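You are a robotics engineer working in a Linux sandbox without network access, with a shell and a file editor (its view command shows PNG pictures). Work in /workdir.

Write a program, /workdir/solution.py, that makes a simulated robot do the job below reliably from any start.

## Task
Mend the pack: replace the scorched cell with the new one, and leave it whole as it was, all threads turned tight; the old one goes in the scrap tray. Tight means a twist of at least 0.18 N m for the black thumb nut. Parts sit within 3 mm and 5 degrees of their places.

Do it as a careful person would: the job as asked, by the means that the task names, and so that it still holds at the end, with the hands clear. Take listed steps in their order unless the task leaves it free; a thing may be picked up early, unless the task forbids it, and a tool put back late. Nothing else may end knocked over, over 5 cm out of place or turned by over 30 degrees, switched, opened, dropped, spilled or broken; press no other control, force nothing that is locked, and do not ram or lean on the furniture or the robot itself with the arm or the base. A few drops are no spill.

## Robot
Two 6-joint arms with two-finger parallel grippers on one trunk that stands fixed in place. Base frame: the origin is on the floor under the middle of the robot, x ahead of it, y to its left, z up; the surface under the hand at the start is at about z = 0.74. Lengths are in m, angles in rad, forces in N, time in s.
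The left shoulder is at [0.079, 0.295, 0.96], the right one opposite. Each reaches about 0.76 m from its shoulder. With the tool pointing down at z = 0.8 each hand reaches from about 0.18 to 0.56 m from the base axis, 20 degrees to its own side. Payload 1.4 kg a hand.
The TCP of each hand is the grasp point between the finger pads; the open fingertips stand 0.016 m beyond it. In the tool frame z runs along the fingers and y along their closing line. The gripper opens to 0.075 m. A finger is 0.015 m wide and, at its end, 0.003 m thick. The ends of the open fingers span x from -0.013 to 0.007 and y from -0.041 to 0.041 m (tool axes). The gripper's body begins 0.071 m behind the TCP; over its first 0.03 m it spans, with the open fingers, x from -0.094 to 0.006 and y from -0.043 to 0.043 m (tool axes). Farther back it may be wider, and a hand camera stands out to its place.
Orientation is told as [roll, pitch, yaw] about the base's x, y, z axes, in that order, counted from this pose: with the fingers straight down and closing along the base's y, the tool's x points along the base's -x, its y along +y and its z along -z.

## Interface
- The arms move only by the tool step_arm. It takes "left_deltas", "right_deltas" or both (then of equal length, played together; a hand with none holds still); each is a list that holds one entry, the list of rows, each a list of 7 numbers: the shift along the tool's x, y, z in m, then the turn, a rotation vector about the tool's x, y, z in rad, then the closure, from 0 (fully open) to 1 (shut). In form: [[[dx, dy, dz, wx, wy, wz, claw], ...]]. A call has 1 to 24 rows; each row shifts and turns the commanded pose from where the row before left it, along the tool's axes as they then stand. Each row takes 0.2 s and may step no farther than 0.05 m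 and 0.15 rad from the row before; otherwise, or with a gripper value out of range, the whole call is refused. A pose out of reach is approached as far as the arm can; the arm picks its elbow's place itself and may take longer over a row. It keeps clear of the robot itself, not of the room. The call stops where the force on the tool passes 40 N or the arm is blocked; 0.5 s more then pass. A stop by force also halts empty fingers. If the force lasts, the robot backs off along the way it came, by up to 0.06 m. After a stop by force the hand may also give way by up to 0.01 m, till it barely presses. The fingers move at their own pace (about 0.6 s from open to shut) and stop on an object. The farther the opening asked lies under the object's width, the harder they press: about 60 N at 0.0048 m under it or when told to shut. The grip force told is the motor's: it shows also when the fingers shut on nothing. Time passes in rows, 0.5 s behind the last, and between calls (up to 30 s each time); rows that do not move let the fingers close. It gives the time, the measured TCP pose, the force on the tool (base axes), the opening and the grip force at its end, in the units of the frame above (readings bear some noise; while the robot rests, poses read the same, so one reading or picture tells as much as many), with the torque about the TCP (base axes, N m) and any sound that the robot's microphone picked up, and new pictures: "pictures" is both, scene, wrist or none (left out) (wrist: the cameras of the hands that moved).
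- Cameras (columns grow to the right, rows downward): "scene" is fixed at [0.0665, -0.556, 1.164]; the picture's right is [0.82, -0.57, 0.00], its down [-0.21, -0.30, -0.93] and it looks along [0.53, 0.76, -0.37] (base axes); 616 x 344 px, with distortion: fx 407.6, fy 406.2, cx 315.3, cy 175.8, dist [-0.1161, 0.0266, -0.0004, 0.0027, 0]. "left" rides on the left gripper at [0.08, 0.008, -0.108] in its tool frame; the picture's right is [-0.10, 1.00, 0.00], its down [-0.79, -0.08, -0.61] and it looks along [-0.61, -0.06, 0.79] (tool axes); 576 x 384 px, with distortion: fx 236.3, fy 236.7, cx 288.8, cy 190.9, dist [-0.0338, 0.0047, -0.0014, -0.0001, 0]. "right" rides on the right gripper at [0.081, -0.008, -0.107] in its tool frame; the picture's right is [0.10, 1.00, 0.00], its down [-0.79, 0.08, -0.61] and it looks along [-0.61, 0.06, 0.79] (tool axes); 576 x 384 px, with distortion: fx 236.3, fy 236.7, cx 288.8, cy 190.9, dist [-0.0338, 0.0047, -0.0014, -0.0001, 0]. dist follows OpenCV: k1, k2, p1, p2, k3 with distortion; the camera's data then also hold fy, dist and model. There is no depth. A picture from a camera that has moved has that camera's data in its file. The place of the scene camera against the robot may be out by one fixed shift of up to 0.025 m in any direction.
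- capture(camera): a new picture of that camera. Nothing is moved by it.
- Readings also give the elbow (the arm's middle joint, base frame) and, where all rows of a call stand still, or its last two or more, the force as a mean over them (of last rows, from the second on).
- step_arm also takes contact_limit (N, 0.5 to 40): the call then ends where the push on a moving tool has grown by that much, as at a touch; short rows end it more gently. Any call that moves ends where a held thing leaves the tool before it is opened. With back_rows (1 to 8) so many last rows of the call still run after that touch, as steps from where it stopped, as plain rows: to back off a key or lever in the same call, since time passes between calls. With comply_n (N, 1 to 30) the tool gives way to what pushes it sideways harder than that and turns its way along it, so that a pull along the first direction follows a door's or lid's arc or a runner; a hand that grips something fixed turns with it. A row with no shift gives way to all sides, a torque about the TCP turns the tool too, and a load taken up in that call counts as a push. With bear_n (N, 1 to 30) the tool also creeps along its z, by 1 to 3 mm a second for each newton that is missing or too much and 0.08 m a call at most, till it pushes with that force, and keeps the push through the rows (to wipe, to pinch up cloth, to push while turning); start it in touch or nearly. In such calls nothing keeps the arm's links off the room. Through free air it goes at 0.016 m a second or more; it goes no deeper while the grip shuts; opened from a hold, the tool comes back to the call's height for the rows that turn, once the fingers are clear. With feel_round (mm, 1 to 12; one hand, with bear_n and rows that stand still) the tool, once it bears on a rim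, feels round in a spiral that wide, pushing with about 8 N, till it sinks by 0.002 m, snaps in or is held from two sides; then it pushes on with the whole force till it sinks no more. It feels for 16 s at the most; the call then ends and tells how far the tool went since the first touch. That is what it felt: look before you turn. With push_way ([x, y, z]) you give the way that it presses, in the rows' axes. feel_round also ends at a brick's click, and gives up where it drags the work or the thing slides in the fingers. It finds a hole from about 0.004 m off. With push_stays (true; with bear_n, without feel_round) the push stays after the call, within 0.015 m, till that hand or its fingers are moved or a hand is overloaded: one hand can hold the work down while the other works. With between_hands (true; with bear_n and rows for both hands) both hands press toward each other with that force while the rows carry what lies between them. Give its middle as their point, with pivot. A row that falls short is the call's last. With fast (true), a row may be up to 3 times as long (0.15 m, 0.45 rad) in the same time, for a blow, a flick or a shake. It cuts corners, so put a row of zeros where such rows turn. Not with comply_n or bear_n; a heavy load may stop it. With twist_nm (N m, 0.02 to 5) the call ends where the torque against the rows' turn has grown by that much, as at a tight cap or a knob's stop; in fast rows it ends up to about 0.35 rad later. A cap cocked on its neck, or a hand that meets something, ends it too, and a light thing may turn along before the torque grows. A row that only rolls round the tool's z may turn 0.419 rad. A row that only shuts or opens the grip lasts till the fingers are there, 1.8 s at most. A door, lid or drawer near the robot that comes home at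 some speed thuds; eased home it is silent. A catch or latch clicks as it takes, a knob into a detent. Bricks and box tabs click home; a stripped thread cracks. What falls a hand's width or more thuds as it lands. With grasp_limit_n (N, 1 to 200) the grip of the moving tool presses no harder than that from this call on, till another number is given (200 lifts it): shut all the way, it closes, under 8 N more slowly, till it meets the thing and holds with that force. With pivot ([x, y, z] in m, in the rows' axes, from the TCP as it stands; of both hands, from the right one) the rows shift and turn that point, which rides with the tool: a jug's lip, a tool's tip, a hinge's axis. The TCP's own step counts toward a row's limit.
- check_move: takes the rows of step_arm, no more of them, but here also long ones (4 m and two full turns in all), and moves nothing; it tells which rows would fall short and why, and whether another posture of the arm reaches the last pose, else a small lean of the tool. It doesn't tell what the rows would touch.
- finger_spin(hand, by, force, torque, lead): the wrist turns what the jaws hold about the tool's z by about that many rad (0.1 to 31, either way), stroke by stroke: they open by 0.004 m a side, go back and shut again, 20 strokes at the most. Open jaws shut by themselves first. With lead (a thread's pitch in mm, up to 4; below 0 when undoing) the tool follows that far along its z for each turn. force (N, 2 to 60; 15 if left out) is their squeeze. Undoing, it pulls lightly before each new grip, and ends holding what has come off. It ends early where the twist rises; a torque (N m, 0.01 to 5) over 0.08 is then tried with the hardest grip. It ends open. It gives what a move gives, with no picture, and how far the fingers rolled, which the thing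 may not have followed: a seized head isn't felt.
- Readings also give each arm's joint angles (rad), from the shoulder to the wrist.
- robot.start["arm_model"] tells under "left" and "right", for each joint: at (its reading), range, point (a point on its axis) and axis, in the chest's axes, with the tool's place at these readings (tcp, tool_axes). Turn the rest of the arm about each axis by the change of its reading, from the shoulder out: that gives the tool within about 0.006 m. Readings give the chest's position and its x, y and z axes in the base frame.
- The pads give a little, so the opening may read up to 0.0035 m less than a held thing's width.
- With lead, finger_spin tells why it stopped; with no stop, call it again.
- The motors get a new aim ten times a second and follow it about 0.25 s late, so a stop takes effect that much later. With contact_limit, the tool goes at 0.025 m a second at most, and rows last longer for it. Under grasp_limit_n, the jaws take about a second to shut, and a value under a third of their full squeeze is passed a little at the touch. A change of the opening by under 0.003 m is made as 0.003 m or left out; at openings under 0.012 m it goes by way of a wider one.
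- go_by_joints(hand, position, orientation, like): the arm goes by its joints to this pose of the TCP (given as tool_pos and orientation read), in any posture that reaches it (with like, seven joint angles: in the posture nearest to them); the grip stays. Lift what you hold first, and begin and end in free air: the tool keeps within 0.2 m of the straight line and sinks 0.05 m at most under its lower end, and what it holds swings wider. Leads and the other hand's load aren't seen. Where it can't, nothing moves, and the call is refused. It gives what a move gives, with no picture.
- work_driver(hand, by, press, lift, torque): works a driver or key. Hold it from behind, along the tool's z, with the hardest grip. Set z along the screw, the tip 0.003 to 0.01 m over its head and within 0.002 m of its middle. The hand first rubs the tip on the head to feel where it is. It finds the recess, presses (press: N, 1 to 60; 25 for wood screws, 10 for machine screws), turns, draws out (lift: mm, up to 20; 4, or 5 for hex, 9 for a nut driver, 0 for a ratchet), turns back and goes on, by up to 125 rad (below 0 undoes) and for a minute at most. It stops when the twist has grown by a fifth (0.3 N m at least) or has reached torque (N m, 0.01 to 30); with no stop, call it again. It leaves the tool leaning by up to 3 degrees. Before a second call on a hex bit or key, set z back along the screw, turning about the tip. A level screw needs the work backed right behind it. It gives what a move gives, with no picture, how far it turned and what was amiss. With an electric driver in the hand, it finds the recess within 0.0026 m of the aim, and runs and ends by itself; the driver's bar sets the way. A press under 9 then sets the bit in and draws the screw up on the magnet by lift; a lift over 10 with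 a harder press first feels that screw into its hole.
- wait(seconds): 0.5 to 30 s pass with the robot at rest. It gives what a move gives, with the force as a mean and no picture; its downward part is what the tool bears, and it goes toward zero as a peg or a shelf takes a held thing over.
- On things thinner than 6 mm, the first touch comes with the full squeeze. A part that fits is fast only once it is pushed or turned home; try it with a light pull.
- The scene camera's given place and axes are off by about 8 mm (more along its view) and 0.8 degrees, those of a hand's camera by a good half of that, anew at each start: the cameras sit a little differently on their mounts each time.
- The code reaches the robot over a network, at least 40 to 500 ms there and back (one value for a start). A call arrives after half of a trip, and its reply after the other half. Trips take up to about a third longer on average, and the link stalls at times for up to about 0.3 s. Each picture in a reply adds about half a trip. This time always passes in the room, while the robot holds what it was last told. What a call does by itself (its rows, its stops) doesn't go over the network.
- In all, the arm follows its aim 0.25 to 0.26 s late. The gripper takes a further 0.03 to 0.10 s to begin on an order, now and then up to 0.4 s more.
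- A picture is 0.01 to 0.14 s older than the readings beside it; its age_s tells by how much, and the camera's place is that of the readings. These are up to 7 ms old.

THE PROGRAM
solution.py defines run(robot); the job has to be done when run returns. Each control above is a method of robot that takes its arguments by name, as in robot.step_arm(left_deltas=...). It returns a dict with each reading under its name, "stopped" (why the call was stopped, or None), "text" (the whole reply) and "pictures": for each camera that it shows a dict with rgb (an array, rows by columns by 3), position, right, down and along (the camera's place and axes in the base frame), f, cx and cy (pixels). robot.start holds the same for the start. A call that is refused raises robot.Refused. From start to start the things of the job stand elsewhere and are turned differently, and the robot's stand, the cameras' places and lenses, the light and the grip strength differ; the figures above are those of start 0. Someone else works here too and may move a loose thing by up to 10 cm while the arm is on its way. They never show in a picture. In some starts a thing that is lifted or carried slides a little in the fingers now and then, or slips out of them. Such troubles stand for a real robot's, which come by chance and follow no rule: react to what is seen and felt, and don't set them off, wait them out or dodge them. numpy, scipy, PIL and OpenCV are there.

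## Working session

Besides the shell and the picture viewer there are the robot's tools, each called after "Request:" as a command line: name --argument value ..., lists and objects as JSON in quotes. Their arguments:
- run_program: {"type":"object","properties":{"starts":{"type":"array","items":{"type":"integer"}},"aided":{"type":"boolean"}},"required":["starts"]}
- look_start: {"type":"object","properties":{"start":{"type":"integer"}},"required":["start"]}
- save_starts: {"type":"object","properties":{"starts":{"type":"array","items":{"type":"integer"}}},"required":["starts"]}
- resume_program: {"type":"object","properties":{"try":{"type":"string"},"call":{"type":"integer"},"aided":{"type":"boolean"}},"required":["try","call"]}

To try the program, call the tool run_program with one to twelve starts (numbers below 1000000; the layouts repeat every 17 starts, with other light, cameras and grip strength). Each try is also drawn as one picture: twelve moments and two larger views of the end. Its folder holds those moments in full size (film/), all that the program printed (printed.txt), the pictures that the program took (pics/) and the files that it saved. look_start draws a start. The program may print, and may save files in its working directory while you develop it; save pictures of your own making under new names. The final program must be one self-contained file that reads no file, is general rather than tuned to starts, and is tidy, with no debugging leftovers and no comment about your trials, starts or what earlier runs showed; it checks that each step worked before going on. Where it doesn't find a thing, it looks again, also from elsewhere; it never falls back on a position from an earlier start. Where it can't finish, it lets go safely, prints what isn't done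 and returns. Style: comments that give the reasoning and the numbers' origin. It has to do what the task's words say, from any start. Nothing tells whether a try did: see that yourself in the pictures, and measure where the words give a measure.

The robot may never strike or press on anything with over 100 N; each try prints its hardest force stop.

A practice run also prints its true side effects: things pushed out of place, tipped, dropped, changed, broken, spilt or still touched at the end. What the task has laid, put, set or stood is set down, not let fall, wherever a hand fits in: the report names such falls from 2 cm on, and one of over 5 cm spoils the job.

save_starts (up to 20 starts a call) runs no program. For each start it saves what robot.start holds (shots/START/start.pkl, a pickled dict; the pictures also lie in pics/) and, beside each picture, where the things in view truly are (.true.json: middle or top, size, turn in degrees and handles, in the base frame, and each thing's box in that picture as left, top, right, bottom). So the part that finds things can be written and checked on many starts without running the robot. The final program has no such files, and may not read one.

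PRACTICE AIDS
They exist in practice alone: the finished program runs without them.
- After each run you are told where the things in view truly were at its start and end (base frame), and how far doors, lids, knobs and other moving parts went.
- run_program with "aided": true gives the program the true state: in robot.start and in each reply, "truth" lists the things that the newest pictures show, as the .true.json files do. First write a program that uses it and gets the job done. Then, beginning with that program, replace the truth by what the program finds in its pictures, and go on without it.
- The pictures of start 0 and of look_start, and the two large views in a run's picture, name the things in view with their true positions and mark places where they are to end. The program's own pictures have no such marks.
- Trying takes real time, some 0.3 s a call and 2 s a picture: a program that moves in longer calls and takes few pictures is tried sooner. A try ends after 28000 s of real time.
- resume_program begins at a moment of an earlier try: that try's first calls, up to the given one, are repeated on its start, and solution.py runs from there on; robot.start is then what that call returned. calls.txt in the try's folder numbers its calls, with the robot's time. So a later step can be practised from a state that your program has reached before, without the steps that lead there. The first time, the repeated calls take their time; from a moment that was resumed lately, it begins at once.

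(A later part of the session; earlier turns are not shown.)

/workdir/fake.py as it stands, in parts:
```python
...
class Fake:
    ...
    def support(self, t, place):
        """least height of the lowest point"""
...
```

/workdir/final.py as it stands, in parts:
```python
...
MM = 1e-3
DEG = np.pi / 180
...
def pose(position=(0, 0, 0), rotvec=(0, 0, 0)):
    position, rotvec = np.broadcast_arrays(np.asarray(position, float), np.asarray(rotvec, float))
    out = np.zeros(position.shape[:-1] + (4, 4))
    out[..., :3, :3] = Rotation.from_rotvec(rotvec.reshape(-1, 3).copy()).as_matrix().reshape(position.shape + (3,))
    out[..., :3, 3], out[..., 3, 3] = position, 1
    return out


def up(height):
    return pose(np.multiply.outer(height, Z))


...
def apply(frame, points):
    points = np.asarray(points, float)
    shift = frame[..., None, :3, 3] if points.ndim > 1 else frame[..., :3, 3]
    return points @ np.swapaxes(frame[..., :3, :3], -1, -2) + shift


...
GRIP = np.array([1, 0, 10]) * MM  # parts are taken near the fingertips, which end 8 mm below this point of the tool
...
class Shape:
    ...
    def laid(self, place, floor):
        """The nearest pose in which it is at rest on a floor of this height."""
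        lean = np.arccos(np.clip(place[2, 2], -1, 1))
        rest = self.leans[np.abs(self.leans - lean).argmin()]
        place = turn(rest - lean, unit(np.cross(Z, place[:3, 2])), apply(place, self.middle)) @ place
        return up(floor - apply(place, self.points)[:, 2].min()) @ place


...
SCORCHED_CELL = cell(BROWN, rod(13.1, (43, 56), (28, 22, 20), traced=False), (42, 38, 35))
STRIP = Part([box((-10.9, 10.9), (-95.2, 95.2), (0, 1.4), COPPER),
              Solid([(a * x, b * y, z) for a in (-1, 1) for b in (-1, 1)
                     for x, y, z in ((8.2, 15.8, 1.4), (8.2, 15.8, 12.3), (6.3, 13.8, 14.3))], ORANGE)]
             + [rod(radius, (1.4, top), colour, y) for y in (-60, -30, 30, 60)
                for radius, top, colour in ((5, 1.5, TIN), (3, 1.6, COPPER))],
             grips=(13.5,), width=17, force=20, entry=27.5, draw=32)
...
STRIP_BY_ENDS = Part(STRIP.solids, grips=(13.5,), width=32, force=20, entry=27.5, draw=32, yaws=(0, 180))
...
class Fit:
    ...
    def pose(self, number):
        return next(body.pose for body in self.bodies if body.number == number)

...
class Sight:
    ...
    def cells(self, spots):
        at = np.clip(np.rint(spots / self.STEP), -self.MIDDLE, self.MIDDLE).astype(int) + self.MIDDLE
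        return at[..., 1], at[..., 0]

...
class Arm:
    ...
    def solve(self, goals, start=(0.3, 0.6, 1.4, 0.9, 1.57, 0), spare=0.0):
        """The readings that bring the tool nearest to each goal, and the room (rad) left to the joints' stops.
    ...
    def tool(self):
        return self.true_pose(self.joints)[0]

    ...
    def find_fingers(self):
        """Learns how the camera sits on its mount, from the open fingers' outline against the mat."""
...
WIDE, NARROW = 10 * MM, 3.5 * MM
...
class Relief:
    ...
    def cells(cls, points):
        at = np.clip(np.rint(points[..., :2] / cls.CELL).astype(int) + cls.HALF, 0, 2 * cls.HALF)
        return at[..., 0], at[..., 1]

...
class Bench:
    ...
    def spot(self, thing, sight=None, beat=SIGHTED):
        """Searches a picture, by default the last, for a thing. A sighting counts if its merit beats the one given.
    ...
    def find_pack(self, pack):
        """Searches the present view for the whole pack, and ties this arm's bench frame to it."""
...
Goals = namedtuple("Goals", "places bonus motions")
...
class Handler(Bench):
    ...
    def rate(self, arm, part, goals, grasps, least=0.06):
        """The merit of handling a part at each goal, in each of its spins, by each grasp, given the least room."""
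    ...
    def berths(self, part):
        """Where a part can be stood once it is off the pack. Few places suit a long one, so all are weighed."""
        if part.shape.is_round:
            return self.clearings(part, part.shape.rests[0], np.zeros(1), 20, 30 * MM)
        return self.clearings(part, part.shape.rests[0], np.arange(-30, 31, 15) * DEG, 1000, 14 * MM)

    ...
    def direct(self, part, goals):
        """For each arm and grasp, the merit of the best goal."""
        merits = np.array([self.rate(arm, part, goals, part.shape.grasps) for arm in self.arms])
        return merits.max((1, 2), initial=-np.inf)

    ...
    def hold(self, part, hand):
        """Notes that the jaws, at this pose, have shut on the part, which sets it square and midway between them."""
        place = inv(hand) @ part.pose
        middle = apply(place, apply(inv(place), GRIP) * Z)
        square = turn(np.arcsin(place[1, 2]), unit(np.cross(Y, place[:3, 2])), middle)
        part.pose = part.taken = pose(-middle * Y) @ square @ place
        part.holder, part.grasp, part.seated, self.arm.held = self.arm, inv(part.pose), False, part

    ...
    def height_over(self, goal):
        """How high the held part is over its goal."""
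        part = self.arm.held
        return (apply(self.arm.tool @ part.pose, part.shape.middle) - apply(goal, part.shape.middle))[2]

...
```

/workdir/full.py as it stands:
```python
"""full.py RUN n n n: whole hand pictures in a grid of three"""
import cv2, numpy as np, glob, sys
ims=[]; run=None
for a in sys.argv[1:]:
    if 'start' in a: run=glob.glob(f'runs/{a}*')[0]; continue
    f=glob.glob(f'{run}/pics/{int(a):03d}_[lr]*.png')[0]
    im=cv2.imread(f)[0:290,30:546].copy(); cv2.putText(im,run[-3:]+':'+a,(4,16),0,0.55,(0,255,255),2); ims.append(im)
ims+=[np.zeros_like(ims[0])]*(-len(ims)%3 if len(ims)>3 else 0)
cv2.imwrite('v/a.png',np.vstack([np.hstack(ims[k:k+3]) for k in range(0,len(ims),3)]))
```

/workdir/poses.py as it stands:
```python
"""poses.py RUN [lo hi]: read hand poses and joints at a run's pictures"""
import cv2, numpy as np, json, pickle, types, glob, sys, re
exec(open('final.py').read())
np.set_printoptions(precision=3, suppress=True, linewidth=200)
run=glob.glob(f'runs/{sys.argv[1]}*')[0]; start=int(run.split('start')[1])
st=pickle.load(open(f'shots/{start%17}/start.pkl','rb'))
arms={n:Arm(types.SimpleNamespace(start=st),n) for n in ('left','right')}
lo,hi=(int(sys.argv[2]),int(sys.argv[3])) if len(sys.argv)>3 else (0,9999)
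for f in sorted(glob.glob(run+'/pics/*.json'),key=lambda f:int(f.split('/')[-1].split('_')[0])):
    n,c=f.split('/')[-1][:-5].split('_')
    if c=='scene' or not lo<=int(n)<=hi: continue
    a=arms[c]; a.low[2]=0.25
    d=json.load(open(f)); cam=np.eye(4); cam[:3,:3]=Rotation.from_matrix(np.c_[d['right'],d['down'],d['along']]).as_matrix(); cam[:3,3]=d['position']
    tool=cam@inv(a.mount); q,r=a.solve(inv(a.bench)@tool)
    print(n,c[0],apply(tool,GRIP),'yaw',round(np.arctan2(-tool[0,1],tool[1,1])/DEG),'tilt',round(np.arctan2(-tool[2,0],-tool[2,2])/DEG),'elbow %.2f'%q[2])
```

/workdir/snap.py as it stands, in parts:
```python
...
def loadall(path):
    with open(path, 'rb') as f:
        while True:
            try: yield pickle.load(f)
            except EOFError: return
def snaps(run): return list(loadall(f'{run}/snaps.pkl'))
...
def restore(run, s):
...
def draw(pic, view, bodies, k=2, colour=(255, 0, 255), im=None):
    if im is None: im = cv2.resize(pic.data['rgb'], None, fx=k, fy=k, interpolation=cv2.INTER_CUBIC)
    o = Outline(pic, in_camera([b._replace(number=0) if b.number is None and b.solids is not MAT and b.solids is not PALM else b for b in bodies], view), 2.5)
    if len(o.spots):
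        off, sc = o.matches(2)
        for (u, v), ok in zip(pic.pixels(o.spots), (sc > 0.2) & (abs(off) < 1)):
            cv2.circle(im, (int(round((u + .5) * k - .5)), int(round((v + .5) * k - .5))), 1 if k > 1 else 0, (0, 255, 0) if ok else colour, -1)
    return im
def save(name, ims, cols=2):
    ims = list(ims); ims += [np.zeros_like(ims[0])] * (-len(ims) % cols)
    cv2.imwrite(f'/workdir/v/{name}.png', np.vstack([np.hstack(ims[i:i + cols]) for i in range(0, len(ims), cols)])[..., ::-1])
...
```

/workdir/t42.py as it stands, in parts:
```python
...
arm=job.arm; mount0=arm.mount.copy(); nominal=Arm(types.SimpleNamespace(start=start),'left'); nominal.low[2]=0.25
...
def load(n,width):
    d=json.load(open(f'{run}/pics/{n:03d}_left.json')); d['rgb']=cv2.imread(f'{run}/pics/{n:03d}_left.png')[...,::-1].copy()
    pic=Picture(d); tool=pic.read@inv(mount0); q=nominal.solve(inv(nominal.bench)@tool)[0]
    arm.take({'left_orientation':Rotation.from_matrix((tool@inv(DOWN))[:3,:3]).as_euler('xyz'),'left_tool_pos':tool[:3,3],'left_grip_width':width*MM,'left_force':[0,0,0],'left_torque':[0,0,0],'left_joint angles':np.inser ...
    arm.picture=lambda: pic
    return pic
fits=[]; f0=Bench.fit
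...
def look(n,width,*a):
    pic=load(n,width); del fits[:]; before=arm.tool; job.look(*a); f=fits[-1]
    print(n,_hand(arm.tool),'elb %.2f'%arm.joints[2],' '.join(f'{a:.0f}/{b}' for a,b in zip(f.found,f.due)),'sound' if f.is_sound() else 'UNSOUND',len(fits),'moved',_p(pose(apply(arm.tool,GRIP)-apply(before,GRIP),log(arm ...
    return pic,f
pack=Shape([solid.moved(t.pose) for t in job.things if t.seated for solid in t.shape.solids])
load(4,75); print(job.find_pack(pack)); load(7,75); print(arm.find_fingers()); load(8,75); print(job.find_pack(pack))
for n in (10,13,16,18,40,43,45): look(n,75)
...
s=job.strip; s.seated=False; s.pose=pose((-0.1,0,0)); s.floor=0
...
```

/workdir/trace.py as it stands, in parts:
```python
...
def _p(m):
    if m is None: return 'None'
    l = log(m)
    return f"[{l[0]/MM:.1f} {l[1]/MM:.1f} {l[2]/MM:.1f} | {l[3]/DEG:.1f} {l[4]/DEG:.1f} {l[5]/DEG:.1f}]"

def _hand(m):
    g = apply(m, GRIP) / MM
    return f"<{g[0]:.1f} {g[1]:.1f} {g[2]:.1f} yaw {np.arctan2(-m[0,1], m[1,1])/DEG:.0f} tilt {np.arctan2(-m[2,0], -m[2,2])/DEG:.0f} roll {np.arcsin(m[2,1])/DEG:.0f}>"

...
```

View /workdir/v/a.png

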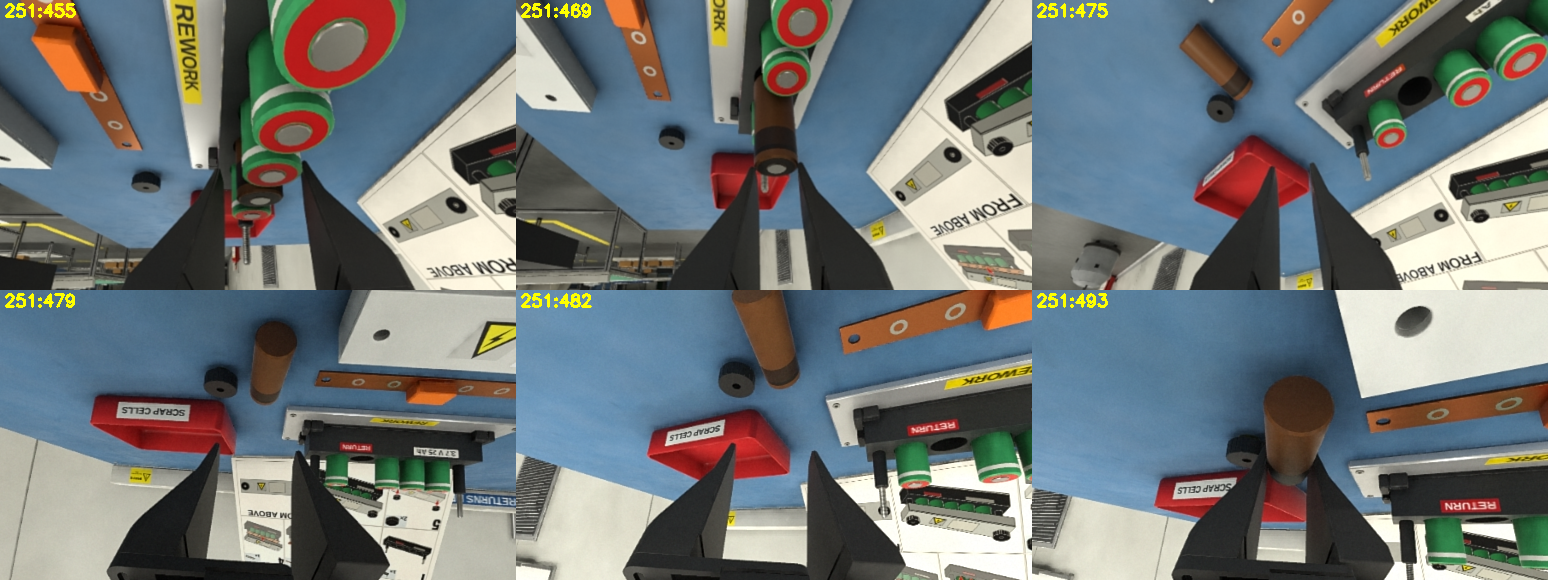

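```bash
cd /workdir && export OMP_NUM_THREADS=1 OPENBLAS_NUM_THREADS=1 && python3 - <<'E' 2>&1 | sed 's/  */ /g; s/\[ /[/g' | tail -16
src=open('t42.py').read().split("for n in (444")[0]
exec(src+'''
for n in (444,447,451,453): look(n,46)
c=job.cells[1]; c.shape=SCORCHED_CELL
look(455,46,c,1.5,1.5,True); print(_p(c.pose))
start=arm.tool; job.hold(c,start)
pic,f=look(469,25); print('held',_p(arm.tool@c.pose),'slid',_p(c.pose@c.grasp), (apply(c.pose@c.grasp,GRIP)-GRIP)/MM)
origin=start@inv(c.grasp); hand=origin@inv(c.pose); print(_hand(hand), job.height_over(origin)/MM)
hs=np.arange(job.height_over(origin)-2*MM,-10*MM,-8*MM); q,r=arm.solve(up(hs)@hand); print(hs/MM,r*100,q[:,2]*100)
save('a',[cv2.getRectSubPix(draw(pic,f.view,f.bodies,3),(600,600),(860,400))],1)
''')
E
cat > t43.py <<'E'
"""Merits and elbow of the two strip grasps, on taking off and putting back"""
from snap import *
from snap import _T,_p,_hand
for run in sys.argv[1:]:
    run=glob.glob(f'runs/{run}*')[0]
    S=[{k:v for k,v in s.items() if k!='picture'} for s in loadall(f'{run}/snaps.pkl')]
    st=lambda s,name: next(t for t in s['state']['things'] if t['name']==name)
    held=[i for i,s in enumerate(S) if st(s,'contact strip')['holder']]
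    firsts=[i for i in held if i-1 not in held]
    out=[]
    for i in (firsts[0],firsts[-1]):
        job,_=restore(run,S[i-4]); p=job.strip; p.clearance=WIDE
        if job.arm.held: print('held'); continue
        goals=job.berths(p) if p.seated else Goals(p.seat[None],0,up([0,p.shape.draw]))
        for shape in (STRIP,STRIP_BY_ENDS):
            p.shape=shape
            here=Goals(p.pose[None],0,up([0,shape.draw if p.seated else 30*MM]))
            picks=np.array([job.rate(a,p,here,shape.grasps) for a in job.arms]).max((1,2)); h=job.direct(p,goals)
            m=np.minimum(picks,h)+0.1*(picks+h); a,g=np.unravel_index(m.argmax(),m.shape)
            q=job.arms[a].solve(up(shape.draw)@p.seat@shape.grasps[g])[0]
            out.append(f"{m.max():.2f} {job.arms[a].name[0]} y{np.arctan2(-shape.grasps[g][0,1],shape.grasps[g][1,1])/DEG:.0f} t{10+5*(g%7)} e{q[2]:.2f}")
    n=int(run.split('start')[1]); print(n,n%17,' | '.join(out),flush=True)
E
python3 t43.py 036_start221 028_start205 029_start206 029_start207 028_start208 028_start209 028_start210 036_start262 029_start212 029_start213 029_start214 028_start215 029_start216 036_start217 029_start218 029_start219 028_start220
```

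```text
388 <-0.1 -1.8 112.3 yaw -91 tilt 40 roll -1> elb 0.62 2/48 0/0 187/203 sound 1 moved [-1.7 -0.8 -0.7 | 0.1 0.3 -0.0] 
390 <2.1 0.5 85.4 yaw -90 tilt 40 roll -1> elb 0.72 29/53 0/0 218/227 sound 1 moved [-0.7 1.6 0.5 | 0.0 0.2 0.2] 
413 <-179.5 -1.2 11.0 yaw -90 tilt 41 roll -0> elb 2.12 76/115 170/186 sound 1 moved [1.0 1.6 0.9 | 0.0 -0.2 0.3] 
417 <-2.9 -0.1 117.6 yaw -90 tilt 40 roll -0> elb 0.73 256/363 158/188 sound 1 moved [-0.8 0.8 -1.1 | 0.0 0.2 -0.0] 
419 <0.4 0.3 121.0 yaw -90 tilt 40 roll 0> elb 0.67 255/361 155/186 sound 1 moved [-1.3 -0.1 -0.6 | 0.0 0.3 -0.0] 
422 <1.6 0.6 93.6 yaw -90 tilt 40 roll 1> elb 0.81 278/398 151/187 sound 1 moved [1.0 1.0 0.4 | -0.0 -0.2 0.1] 
444 <-98.9 -10.0 9.8 yaw -91 tilt 40 roll 0> elb 1.68 158/273 93/100 sound 1 moved [1.9 1.3 0.4 | 0.1 -0.3 0.1] 
447 <-59.8 -0.6 148.8 yaw -0 tilt 25 roll -1> elb 1.35 437/552 268/309 sound 1 moved [0.9 0.9 -0.4 | 0.1 -0.1 0.1] 
451 <-1.3 -28.8 92.2 yaw -75 tilt 30 roll 0> elb 0.83 330/537 170/193 sound 1 moved [0.0 0.4 0.5 | 0.1 -0.1 -0.1] 
453 <0.4 -29.4 91.4 yaw -75 tilt 30 roll 0> elb 0.81 354/539 179/198 sound 1 moved [0.2 0.5 0.3 | 0.1 -0.0 0.0] 
455 <1.4 -29.8 63.1 yaw -75 tilt 30 roll 0> elb 0.88 408/618 44/66 172/182 sound 1 moved [0.5 1.0 0.5 | 0.1 -0.1 0.0] 
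[0.6 -30.3 12.1 | 0.1 -0.2 -0.0]
469 <-1.7 -28.6 122.3 yaw -74 tilt 29 roll -0> elb 0.66 252/317 55/85 161/175 sound 3 moved [-2.3 0.9 -1.9 | 0.2 0.6 0.1] keys [-1.3 52. 43.2 0.3 -120.1 68.5]
held [-0.5 -34.1 55.9 | -8.4 -2.0 0.7] slid [11.6 -0.0 12.7 | -0.1 -9.5 0.0] [9.9 0. 12.8]
<2.6 -34.5 78.6 yaw -75 tilt 21 roll 0> 43.42013277347925
[41.4 33.4 25.4 17.4 9.4 1.4 -6.6] [-100. -100. -100. -100. -100. -100. -100.] [40. 40. 40. 40. 40. 40. 40.]
221 0 0.27 l y-90 t35 e0.94 | 0.33 l y-0 t25 e1.15 | 0.28 l y-90 t35 e0.94 | 0.33 l y-0 t25 e1.15
205 1 0.22 l y-90 t25 e1.16 | 0.25 l y-0 t25 e1.42 | 0.30 l y-90 t25 e1.16 | 0.33 l y-0 t25 e1.42
206 2 0.28 l y-90 t30 e0.88 | 0.33 l y-0 t25 e1.17 | 0.28 l y-90 t30 e0.87 | 0.33 l y-0 t25 e1.16
207 3 0.29 l y-90 t30 e0.92 | 0.33 l y-0 t25 e1.20 | 0.29 l y-90 t30 e0.92 | 0.33 l y-0 t25 e1.19
208 4 0.21 r y90 t30 e0.80 | 0.24 r y-0 t30 e0.94 | 0.29 l y-90 t25 e0.99 | 0.33 l y-0 t25 e1.21
209 5 0.21 l y-90 t30 e0.92 | 0.25 l y-0 t25 e1.35 | 0.23 l y-90 t40 e0.97 | 0.33 l y-0 t25 e1.35
210 6 0.22 l y-90 t25 e1.18 | 0.25 l y-0 t25 e1.43 | 0.30 l y-90 t25 e1.18 | 0.33 l y-0 t25 e1.43
262 7 0.18 l y-90 t25 e1.68 | 0.17 r y-0 t25 e0.87 | 0.30 l y-90 t25 e1.68 | 0.28 r y-0 t30 e1.09
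212 8 0.29 l y-90 t25 e0.89 | 0.33 l y-0 t25 e1.24 | 0.29 l y-90 t25 e0.89 | 0.33 l y-0 t25 e1.24
213 9 0.29 l y-90 t30 e0.94 | 0.33 l y-0 t25 e1.22 | 0.29 l y-90 t30 e0.94 | 0.33 l y-0 t25 e1.21
214 10 0.25 l y-90 t40 e0.97 | 0.33 l y-0 t25 e1.12 | 0.28 l y-90 t35 e0.90 | 0.33 l y-0 t25 e1.12
215 11 0.22 l y-90 t25 e1.17 | 0.25 l y-0 t25 e1.48 | 0.30 l y-90 t25 e1.16 | 0.33 l y-0 t25 e1.48
216 12 0.30 l y-90 t25 e1.06 | 0.33 l y-0 t25 e1.48 | 0.30 l y-90 t25 e1.06 | 0.33 l y-0 t25 e1.48
217 13 0.11 l y-90 t40 e0.61 | 0.33 l y-0 t25 e0.93 | 0.10 l y-90 t40 e0.61 | 0.33 l y-0 t25 e0.92
218 14 0.27 l y-90 t25 e1.39 | 0.27 l y-0 t15 e1.39 | 0.30 l y-90 t25 e1.39 | 0.24 l y-0 t10 e1.24
219 15 0.26 l y-90 t30 e0.85 | 0.30 l y-0 t25 e1.14 | 0.28 l y-90 t35 e0.93 | 0.33 l y-0 t25 e1.14
220 16 0.20 l y90 t25 e1.36 | 0.25 l y-0 t25 e1.81 | 0.29 l y90 t20 e1.38 | 0.33 l y-0 t25 e1.80
```

View /workdir/v/a.png

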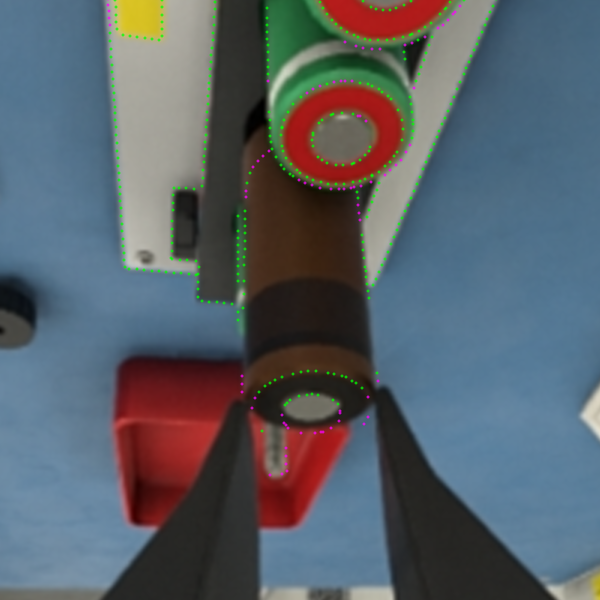

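```bash
cd /workdir && python3 - <<'E'
import pickle,json,numpy as np
for n in list(range(17))+[251]:
    s=pickle.load(open(f'shots/{n}/start.pkl','rb'))
    m=s['arm_model']['left']
    t={}
    for c in ('scene','left','right'):
        for x in json.load(open(f'shots/{n}/pics/000_{c}.true.json'))['things']: t.setdefault(x['name'],x)
    print(n,np.round(s['chest position'],3),np.round(np.array(m['point'])[0]+s['chest position'],3),np.round(np.array(m['point'])[1]+s['chest position'],3),t['five-cell pack base']['centre'],t['five-cell pack base']['yaw'])
E
for r in 036_start217 029_start217 029_start206 029_start214 029_start213; do echo $r; grep -A14 "insert(contact strip" runs/$r/note.txt | grep "look#" | head -2 | cut -c1-170; done; export OMP_NUM_THREADS=1; for r in 037_start234 041_start246 041_start247 041_start248 041_start240 041_start241 037_start230; do echo $r; python3 poses.py $r | awk '/yaw -(88|89|90|91|92) /&&/\[0.5/{print}' | awk '{e=$NF; if (m==""||e<m) {m=e; l=$0}} END{print l}'; done
```

```text
0 [0.   0.   0.96] [0.06  0.3   0.919] [0.08  0.295 0.96 ] [0.54, 0.1, 0.797] -90.0
1 [-0.    0.    0.96] [0.06  0.3   0.919] [0.076 0.312 0.96 ] [0.49, 0.1, 0.797] -90.0
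2 [-0.    0.    0.96] [0.06  0.3   0.919] [0.076 0.312 0.96 ] [0.54, 0.1, 0.797] -90.0
3 [0.   0.   0.96] [0.06  0.3   0.919] [0.076 0.288 0.96 ] [0.54, 0.1, 0.797] -90.0
4 [ 0.   -0.    0.96] [0.06  0.3   0.919] [0.078 0.291 0.96 ] [0.49, 0.05, 0.797] -90.0
5 [ 0.   -0.    0.96] [0.06  0.3   0.919] [0.08  0.297 0.96 ] [0.54, 0.2, 0.797] -90.0
6 [-0.   -0.    0.96] [0.06  0.3   0.919] [0.076 0.312 0.96 ] [0.49, 0.1, 0.797] -90.0
7 [ 0.   -0.    0.96] [0.06  0.3   0.919] [0.078 0.291 0.96 ] [0.453, 0.099, 0.797] -45.0
8 [0.   0.   0.96] [0.06  0.3   0.919] [0.076 0.312 0.96 ] [0.54, 0.1, 0.797] -90.0
9 [0.   0.   0.96] [0.06  0.3   0.919] [0.079 0.294 0.96 ] [0.54, 0.1, 0.797] -90.0
10 [-0.   -0.    0.96] [0.06  0.3   0.919] [0.078 0.291 0.96 ] [0.54, 0.1, 0.797] -90.0
11 [-0.    0.    0.96] [0.06  0.3   0.919] [0.075 0.314 0.96 ] [0.49, 0.15, 0.797] -90.0
12 [ 0.   -0.    0.96] [0.06  0.3   0.919] [0.08  0.298 0.96 ] [0.54, 0.2, 0.797] -90.0
13 [ 0.   -0.    0.96] [0.06  0.3   0.919] [0.078 0.291 0.96 ] [0.54, 0.1, 0.797] -90.0
14 [ 0.   -0.    0.96] [0.06  0.3   0.919] [0.08  0.296 0.96 ] [0.49, 0.15, 0.797] -90.0
15 [ 0.   -0.    0.96] [0.06  0.3   0.919] [0.076 0.312 0.96 ] [0.54, 0.1, 0.797] -90.0
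16 [-0.   -0.    0.96] [0.06  0.3   0.919] [0.08 0.3  0.96] [0.49, 0.25, 0.797] -90.0
251 [ 0.   -0.    0.96] [0.06  0.3   0.919] [0.076 0.312 0.96 ] [0.54, 0.1, 0.797] -90.0
036_start217
1484.8 c610     look#109 left <-45.1 0.2 122.0 yaw -90 tilt 40 roll 0> HELD [-44.3 -0.2 108.9 | 0.2 -1.0 0.1] slid [0.6 -0.4 -0.1 | -0.2 -0.5 0.4]
1501.3 c617     look#112 left <-3.0 2.8 126.0 yaw -90 tilt 39 roll -1> HELD [-2.9 2.9 112.9 | 0.9 1.0 -0.5] slid [0.4 0.1 -0.1 | 0.1 -0.3 -0.1]
029_start217
1682.5 c729     look#145 left <-45.2 1.7 114.9 yaw -90 tilt 40 roll -1> HELD [-44.8 1.0 102.4 | 0.2 -0.1 0.2] slid [0.5 -1.1 0.2 | -0.3 -0.6 -0.0]
1686.3 c731     look#146 left <-3.1 0.7 125.8 yaw -90 tilt 40 roll -2> HELD [-3.2 0.7 113.4 | 0.9 1.3 -0.5] slid [0.2 -0.4 0.2 | 0.1 -0.3 -0.4]
029_start206
1034.4 c520     look#91 left <-44.3 -0.8 126.8 yaw -90 tilt 30 roll 0> HELD [-44.2 -0.4 112.2 | -0.0 -0.1 0.3] slid [0.1 -0.4 0.3 | 0.2 -0.1 0.5]
1036.9 c522     look#92 left <1.2 1.4 131.2 yaw -90 tilt 30 roll -0> HELD [1.4 1.7 116.7 | -0.1 -0.1 0.3] slid [0.2 -0.4 0.4 | 0.2 -0.3 0.3]
029_start214
1107.0 c553     look#94 left <-44.2 -1.7 120.8 yaw -90 tilt 35 roll 0> HELD [-43.8 -0.7 107.8 | 0.3 -0.3 -0.1] slid [0.4 0.6 0.5 | 0.3 -0.1 -0.4]
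1109.6 c555     look#95 left <0.8 -0.0 128.6 yaw -90 tilt 35 roll -0> HELD [1.3 1.3 115.7 | 0.3 0.2 0.0] slid [0.5 1.0 0.6 | 0.5 -0.1 -0.5]
029_start213
1060.6 c491     look#84 left <-44.9 -1.7 123.4 yaw -90 tilt 30 roll 1> HELD [-44.6 -0.8 110.5 | 0.7 -0.4 0.1] slid [0.1 0.4 0.6 | 0.3 0.2 0.2]
1063.5 c493     look#85 left <0.0 0.9 128.7 yaw -90 tilt 30 roll 0> HELD [0.3 1.5 115.6 | 0.5 -0.5 0.1] slid [0.1 0.2 0.4 | 0.3 -0.1 0.1]
037_start234
735 l [0.544 0.102 0.858] yaw -89 tilt 37 elbow 0.55
041_start246
730 l [0.534 0.012 0.884] yaw -90 tilt 48 elbow 0.86
041_start247
791 l [0.537 0.009 0.882] yaw -88 tilt 41 elbow 0.83
041_start248
158 l [0.541 0.015 0.873] yaw -88 tilt 44 elbow 0.86
041_start240
544 l [0.542 0.067 0.881] yaw -90 tilt 27 elbow 0.50
041_start241
939 l [0.542 0.008 0.878] yaw -89 tilt 41 elbow 0.84
037_start230
1012 l [0.54  0.008 0.877] yaw -92 tilt 36 elbow 0.50
```

```bash
cd /workdir && export OMP_NUM_THREADS=1 OPENBLAS_NUM_THREADS=1 && python3 poses.py 041_start247 430 800 | sed 's/  */ /g; s/yaw //; s/tilt //; s/elbow //; s/0\././g' | awk '{printf "%s| ", $0; if (NR%5==0) print ""}'
```

```text
433 l [.54 .098 .836] -87 31 1.04| 443 l [.54 .095 .869] -88 31 .94| 445 l [.439 .096 .832] -88 32 1.71| 447 l [.437 .092 .785] -88 32 1.77| 459 l [.438 .095 .754] -88 32 1.80| 
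462 l [.482 .095 .896] 2 27 1.50| 465 l [.54 .067 .834] -72 27 1.03| 467 l [.539 .066 .835] -72 27 1.02| 469 l [.538 .064 .808] -72 27 1.07| 484 l [.538 .065 .87 ] -72 27 .90| 
486 l [.436 .316 .866] 2 27 2.05| 488 l [.44 .32 .826] 3 27 2.11| 495 l [.443 .321 .795] 3 27 2.15| 498 l [.441 .324 .828] -43 51 2.29| 500 l [.44 .326 .823] -43 51 2.29| 
503 l [.438 .327 .796] -43 51 2.32| 508 l [.439 .325 .805] -43 51 2.32| 511 l [ .531 -.18 .879] -44 53 .85| 513 l [ .535 -.181 .836] -44 53 .90| 515 l [ .535 -.183 .88 ] -44 53 .80| 
517 l [ .533 -.18 .871] -44 52 .82| 519 l [ .535 -.181 .838] -43 53 .92| 521 l [ .536 -.179 .878] -43 53 .84| 523 l [ .538 -.18 .883] -43 54 .83| 525 l [ .535 -.182 .834] -43 52 .88| 
527 l [ .535 -.182 .876] -43 52 .78| 529 l [ .535 -.18 .875] -43 52 .81| 531 l [ .538 -.181 .842] -43 53 .88| 547 l [ .535 -.179 .805] -43 53 .97| 550 l [.616 .265 .836] 2 27 1.00| 
552 l [.618 .262 .829] 1 27 1.02| 555 l [.621 .262 .795] 1 27 1.06| 563 l [.62 .26 .807] 2 27 1.04| 565 l [.493 .066 .871] -71 26 1.26| 567 l [.54 .069 .885] -72 27 .88| 
579 l [.539 .066 .844] -72 27 .99| 598 l [.538 .066 .804] -72 28 1.11| 600 l [.538 .066 .803] -72 28 1.12| 603 l [.439 .093 .828] -87 31 1.72| 605 l [.437 .094 .783] -88 31 1.78| 
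607 l [.439 .094 .757] -88 31 1.80| 614 l [.434 .094 .77 ] -88 32 1.83| 616 l [.492 .096 .868] -88 32 1.34| 618 l [.538 .099 .872] -88 32 .95| 620 l [.537 .097 .865] -88 32 .93| 
632 l [.539 .097 .86 ] -88 31 .95| 635 l [.538 .097 .866] -88 31 .92| 659 l [.538 .097 .831] -88 31 1.05| 661 l [.538 .096 .833] -88 32 1.05| 664 l [.539 .097 .864] -88 31 .95| 
666 l [.538 .097 .863] -88 31 .96| 670 l [.539 .094 .836] -88 31 1.04| 677 l [.538 .097 .845] -88 30 1.00| 679 l [.491 .097 .861] -88 30 1.32| 681 l [.538 .097 .871] -87 30 .90| 
683 l [.537 .097 .863] -88 30 .93| 708 l [.538 .096 .831] -88 31 1.04| 710 l [.539 .097 .832] -88 31 1.03| 713 l [.358 .092 .826] -88 31 2.09| 715 l [.358 .094 .784] -87 31 2.15| 
717 l [.359 .097 .755] -87 31 2.19| 722 l [.359 .095 .769] -87 31 2.16| 724 l [.495 .098 .864] -87 31 1.33| 726 l [.539 .098 .873] -87 31 .92| 728 l [.537 .098 .862] -87 30 .96| 
752 l [.539 .097 .826] -87 31 1.06| 754 l [.539 .097 .825] -87 31 1.06| 757 l [ .436 -.074 .832] 2 36 1.38| 759 l [ .438 -.075 .792] 3 36 1.43| 762 l [ .438 -.073 .758] 3 36 1.45| 
768 l [ .437 -.073 .772] 3 36 1.44| 770 l [.493 .004 .87 ] 18 36 1.28| 772 l [.542 .006 .879] 18 37 .98| 774 l [.541 .007 .871] 18 36 .98| 785 l [.54 .007 .86 ] 17 36 1.02| 
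789 l [.538 .008 .86 ] -82 37 .89| 791 l [.537 .009 .882] -88 41 .83| 793 l [.537 .007 .883] -28 42 1.43| 796 l [.54 .002 .884] 32 40 .75| 799 l [.54 .005 .859] 32 40 .84| 
```

```bash
cd /workdir && cmp final.py solution.py && export OMP_NUM_THREADS=1 OPENBLAS_NUM_THREADS=1 && python3 full.py 041_start247 632 659 661 664 670 708 513 519 531
```

```text
(no output)
```

View /workdir/v/a.png

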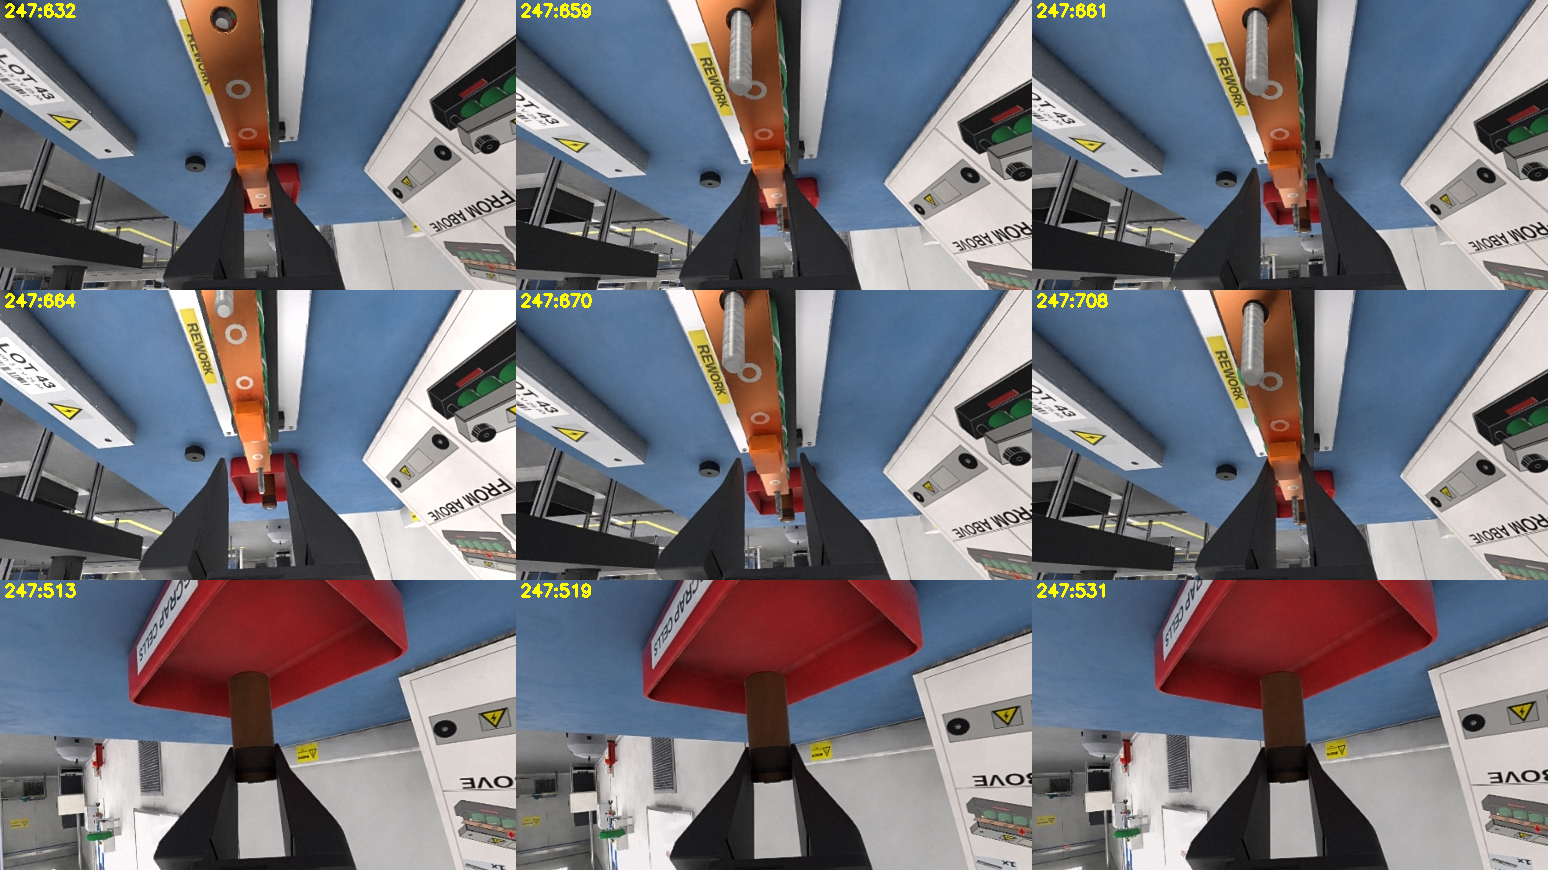

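Request:
save_starts --starts '[247]'

```text
shots/247: start.pkl, pics/000_scene.true.json, pics/000_right.true.json, pics/000_left.true.json
```

```bash
cd /workdir && export OMP_NUM_THREADS=1 OPENBLAS_NUM_THREADS=1 && python3 poses.py 041_start247 0 60 | sed 's/  */ /g; s/yaw //; s/tilt //; s/elbow //; s/0\././g' | tr '\n' '|'; grep -h "scrap tray True\|scrap tray False" -B1 runs/0{28,29,36}_*/note.txt | grep fit | sed 's/.*fit //; s/view.*//' | tr '\n' '|'
```

```text
000 l [.333 .214 .976] 0 0 1.56|000 r [ .261 -.081 .977] 0 0 1.56|004 l [.258 .141 1.02 ] -10 24 1.85|007 l [.422 .112 .941] 3 7 1.19|008 l [.422 .112 .941] 3 7 1.19|010 l [.41 .113 .939] 3 7 1.25|013 l [ .474 -.015 .935] -12 32 1.17|016 l [.527 .191 .922] -82 23 .95|018 l [.473 .265 .918] 32 17 1.47|023 r [.415 .048 .928] 3 12 .68|024 r [.415 .048 .928] 3 12 .68|027 r [.402 .076 .934] -1 11 .64|029 r [.446 .194 .923] 18 40 .51|032 r [.52 .013 .926] 83 29 .44|036 r [ .468 -.061 .924] -31 14 .96|040 l [.54 .185 .861] 72 24 1.01|043 l [.543 .182 .857] -9 27 1.44|045 l [.542 .186 .86 ] -92 25 .98|049 l [.538 .186 .85 ] -92 25 1.01|93/121 124/134 93/105 114/137 |63/75 169/183 93/104 150/155 |135/171 153/157 79/88 126/158 |116/149 244/264 84/89 124/143 |133/164 160/161 91/101 140/165 |78/105 224/256 91/101 155/164 |86/98 138/166 101/117 52/71 |42/52 148/152 101/116 73/111 |142/172 154/155 92/99 136/164 |115/142 196/212 86/98 158/163 |0/0 136/169 96/113 22/24 |25/25 135/154 96/114 70/85 |174/221 138/138 88/101 106/211 |122/158 140/141 87/100 150/179 |0/0 138/142 73/74 0/0 |0/0 140/175 74/75 10/10 |0/0 143/156 66/66 0/0 |0/0 137/177 70/72 21/23 |120/151 142/142 91/104 109/135 |89/118 176/178 91/103 162/165 |0/0 126/128 69/78 0/0 |0/0 167/203 68/86 9/9 |0/0 123/132 76/78 0/0 |0/0 162/180 70/76 0/0 |32/38 124/125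 81/101 56/60 |30/30 82/86 87/102 75/97 |121/149 147/147 87/97 97/142 |75/113 179/207 90/100 150/166 |10/10 135/174 86/100 38/48 |34/34 133/167 86/100 77/95 |132/168 156/157 82/91 101/160 |107/143 246/266 84/94 132/155 |0/0 134/170 88/111 27/29 |24/24 137/174 90/109 73/90 |0/0 134/138 98/109 69/88 |5/5 182/188 96/110 106/116 |108/140 147/147 87/100 98/138 |65/86 182/207 89/101 155/166 |0/0 93/136 72/97 0/0 |0/0 133/176 66/96 0/0 |135/172 150/150 92/111 129/155 |106/137 185/190 94/111 152/165 |0/0 131/133 70/71 0/0 |0/0 129/135 62/70 13/16 |0/0 129/133 73/76 0/0 |0/0 150/152 66/75 0/9 |125/149 159/160 73/103 132/163 |87/114 188/192 77/103 153/166 |119/161 149/152 87/97 86/166 |88/128 196/220 86/97 138/164 |137/163 184/191 84/95 60/89 |90/115 193/218 85/94 70/114 |4/4 152/170 80/91 57/79 |22/22 163/216 76/94 97/116 |7/7 138/138 97/106 78/85 |9/11 186/186 100/109 105/116 |
```

```bash
cd /workdir && export OMP_NUM_THREADS=1 OPENBLAS_NUM_THREADS=1 && cat > t44.py <<'E'
src=open('t42.py').read().split("load(4,75)")[0].replace('251','247')
exec(src)
load(4,75); print(job.find_pack(pack)); load(7,75); print(arm.find_fingers()); load(8,75); print(job.find_pack(pack))
for n in (10,13,16,18,40,43,45):
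    look(n,75)
    if n==13: job.spot(job.tray); print(_p(job.tray.pose))
for t in (*job.nuts,job.cover,job.strip): t.seated=False; t.missing=True
for n in (462,465,467,469): look(n,46)
c=job.cells[1]; c.shape=SCORCHED_CELL; c.seated=False; c.missing=True
for n in (498,500,503): look(n,46)
c.pose=c.shape.laid(pose(apply(arm.tool,GRIP)),0); c.missing=False; c.floor=0; look(503,46,c,3,3,True); job.hold(c,arm.tool); look(508,25)
ims=[]
for n in (511,513,515,517,519,521,523,525,527,529,531):
    job.tray.missing=False
    pic,f=look(n,25,job.tray,3,2); print('   ',job.tray.missing,_p(job.tray.pose),[(' '.join(f'{a:.0f}/{b}' for a,b in zip(f.found,f.due)),round(f.support[1],2)) for f in fits])
    if n in (511,513,531): f=fits[0]; ims.append(draw(pic,f.view,f.bodies,2)[:400,150:950])
save('a',ims,2)
E
python3 t44.py 2>&1 | sed 's/  */ /g; s/\[ /[/g; s/keys.*//' | tail -24
```

```text
503 <-101.4 223.0 50.9 yaw -45 tilt 50 roll 0> elb 2.32 43/45 79/86 41/80 sound 1 moved [-0.2 0.2 -0.1 | -0.0 -0.0 0.0] 
508 <-100.5 222.3 60.0 yaw -45 tilt 51 roll 0> elb 2.32 60/69 68/72 45/83 sound 1 moved [-0.2 0.5 -0.4 | 0.0 0.1 0.1] 
511 <-2.7 -272.6 127.5 yaw -46 tilt 50 roll 1> elb 0.87 0/0 130/139 69/71 0/0 sound 1 moved [-0.5 -0.2 -0.5 | 0.0 0.1 -0.1] 
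 False [2.2 -272.6 0.1 | -0.3 -0.1 -0.0] [('0/0 130/139 69/71 0/0', np.float64(0.59))]
513 <1.0 -273.5 84.6 yaw -45 tilt 50 roll 1> elb 0.91 0/0.0 0/0.0 sound 2 moved [0.0 0.0 0.0 | 0.0 0.0 0.0] 
 True [2.2 -272.6 0.1 | -0.3 -0.1 -0.0] [('0/0 144/182 57/73 0/0', np.float64(0.05)), ('0/0.0 0/0.0', np.float64(0.0))]
515 <1.7 -274.9 129.3 yaw -45 tilt 50 roll 1> elb 0.82 0/0 133/140 68/70 0/0 sound 1 moved [0.3 0.2 0.1 | 0.0 -0.0 0.0] 
 False [1.7 -274.2 -0.1 | -0.2 -0.1 -0.1] [('0/0 133/140 68/70 0/0', np.float64(0.56))]
517 <-0.7 -272.2 119.6 yaw -45 tilt 49 roll 1> elb 0.84 0/0 128/144 68/70 0/0 sound 1 moved [-0.3 0.2 -0.9 | 0.1 0.1 -0.0] 
 False [1.8 -273.5 0.7 | -0.6 0.1 -0.7] [('0/0 128/144 68/70 0/0', np.float64(0.45))]
519 <1.7 -272.5 86.5 yaw -45 tilt 50 roll 0> elb 0.93 0/0.0 0/0.0 sound 2 moved [0.0 0.0 0.0 | 0.0 0.0 0.0] 
 True [1.8 -273.5 0.7 | -0.6 0.1 -0.7] [('0/0 142/178 60/73 0/0', np.float64(0.05)), ('0/0.0 0/0.0', np.float64(0.0))]
521 <1.8 -271.4 125.1 yaw -45 tilt 50 roll 0> elb 0.86 0/0 129/138 70/72 0/0 sound 1 moved [-0.5 0.1 -1.0 | 0.1 0.1 -0.0] 
 False [2.8 -272.5 0.4 | -0.4 0.0 -0.4] [('0/0 129/138 70/72 0/0', np.float64(0.59))]
523 <3.7 -272.3 130.6 yaw -45 tilt 51 roll 0> elb 0.84 0/0 137/142 67/69 0/0 sound 1 moved [0.2 -0.0 0.5 | -0.0 -0.0 0.0] 
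 False [2.3 -272.8 -0.4 | -0.1 -0.0 0.0] [('0/0 137/142 67/69 0/0', np.float64(0.63))]
525 <1.3 -273.2 82.7 yaw -45 tilt 49 roll 0> elb 0.90 0/0.0 0/0.0 sound 2 moved [0.0 0.0 0.0 | 0.0 0.0 -0.0] 
 True [2.3 -272.8 -0.4 | -0.1 -0.0 0.0] [('0/0 140/179 57/73 0/0', np.float64(0.03)), ('0/0.0 0/0.0', np.float64(0.0))]
527 <0.9 -273.4 123.2 yaw -45 tilt 49 roll 0> elb 0.80 0/0 127/137 69/70 0/0 sound 1 moved [0.0 0.4 -0.9 | 0.1 0.1 0.0] 
 False [1.1 -273.6 0.4 | -0.5 0.1 -0.7] [('0/0 127/137 69/70 0/0', np.float64(0.56))]
529 <0.8 -271.8 122.3 yaw -45 tilt 49 roll 0> elb 0.83 0/0 127/139 68/69 0/0 sound 1 moved [-0.3 -0.0 -0.5 | 0.1 0.0 -0.0] 
 False [1.9 -272.8 0.3 | -0.4 0.0 -0.6] [('0/0 127/139 68/69 0/0', np.float64(0.52))]
531 <4.5 -273.1 90.0 yaw -45 tilt 50 roll 0> elb 0.90 0/0.0 0/0.0 sound 2 moved [0.0 0.0 0.0 | 0.0 -0.0 0.0] 
 True [1.9 -272.8 0.3 | -0.4 0.0 -0.6] [('0/0 144/177 57/74 0/0', np.float64(0.09)), ('0/0.0 0/0.0', np.float64(0.0))]
```

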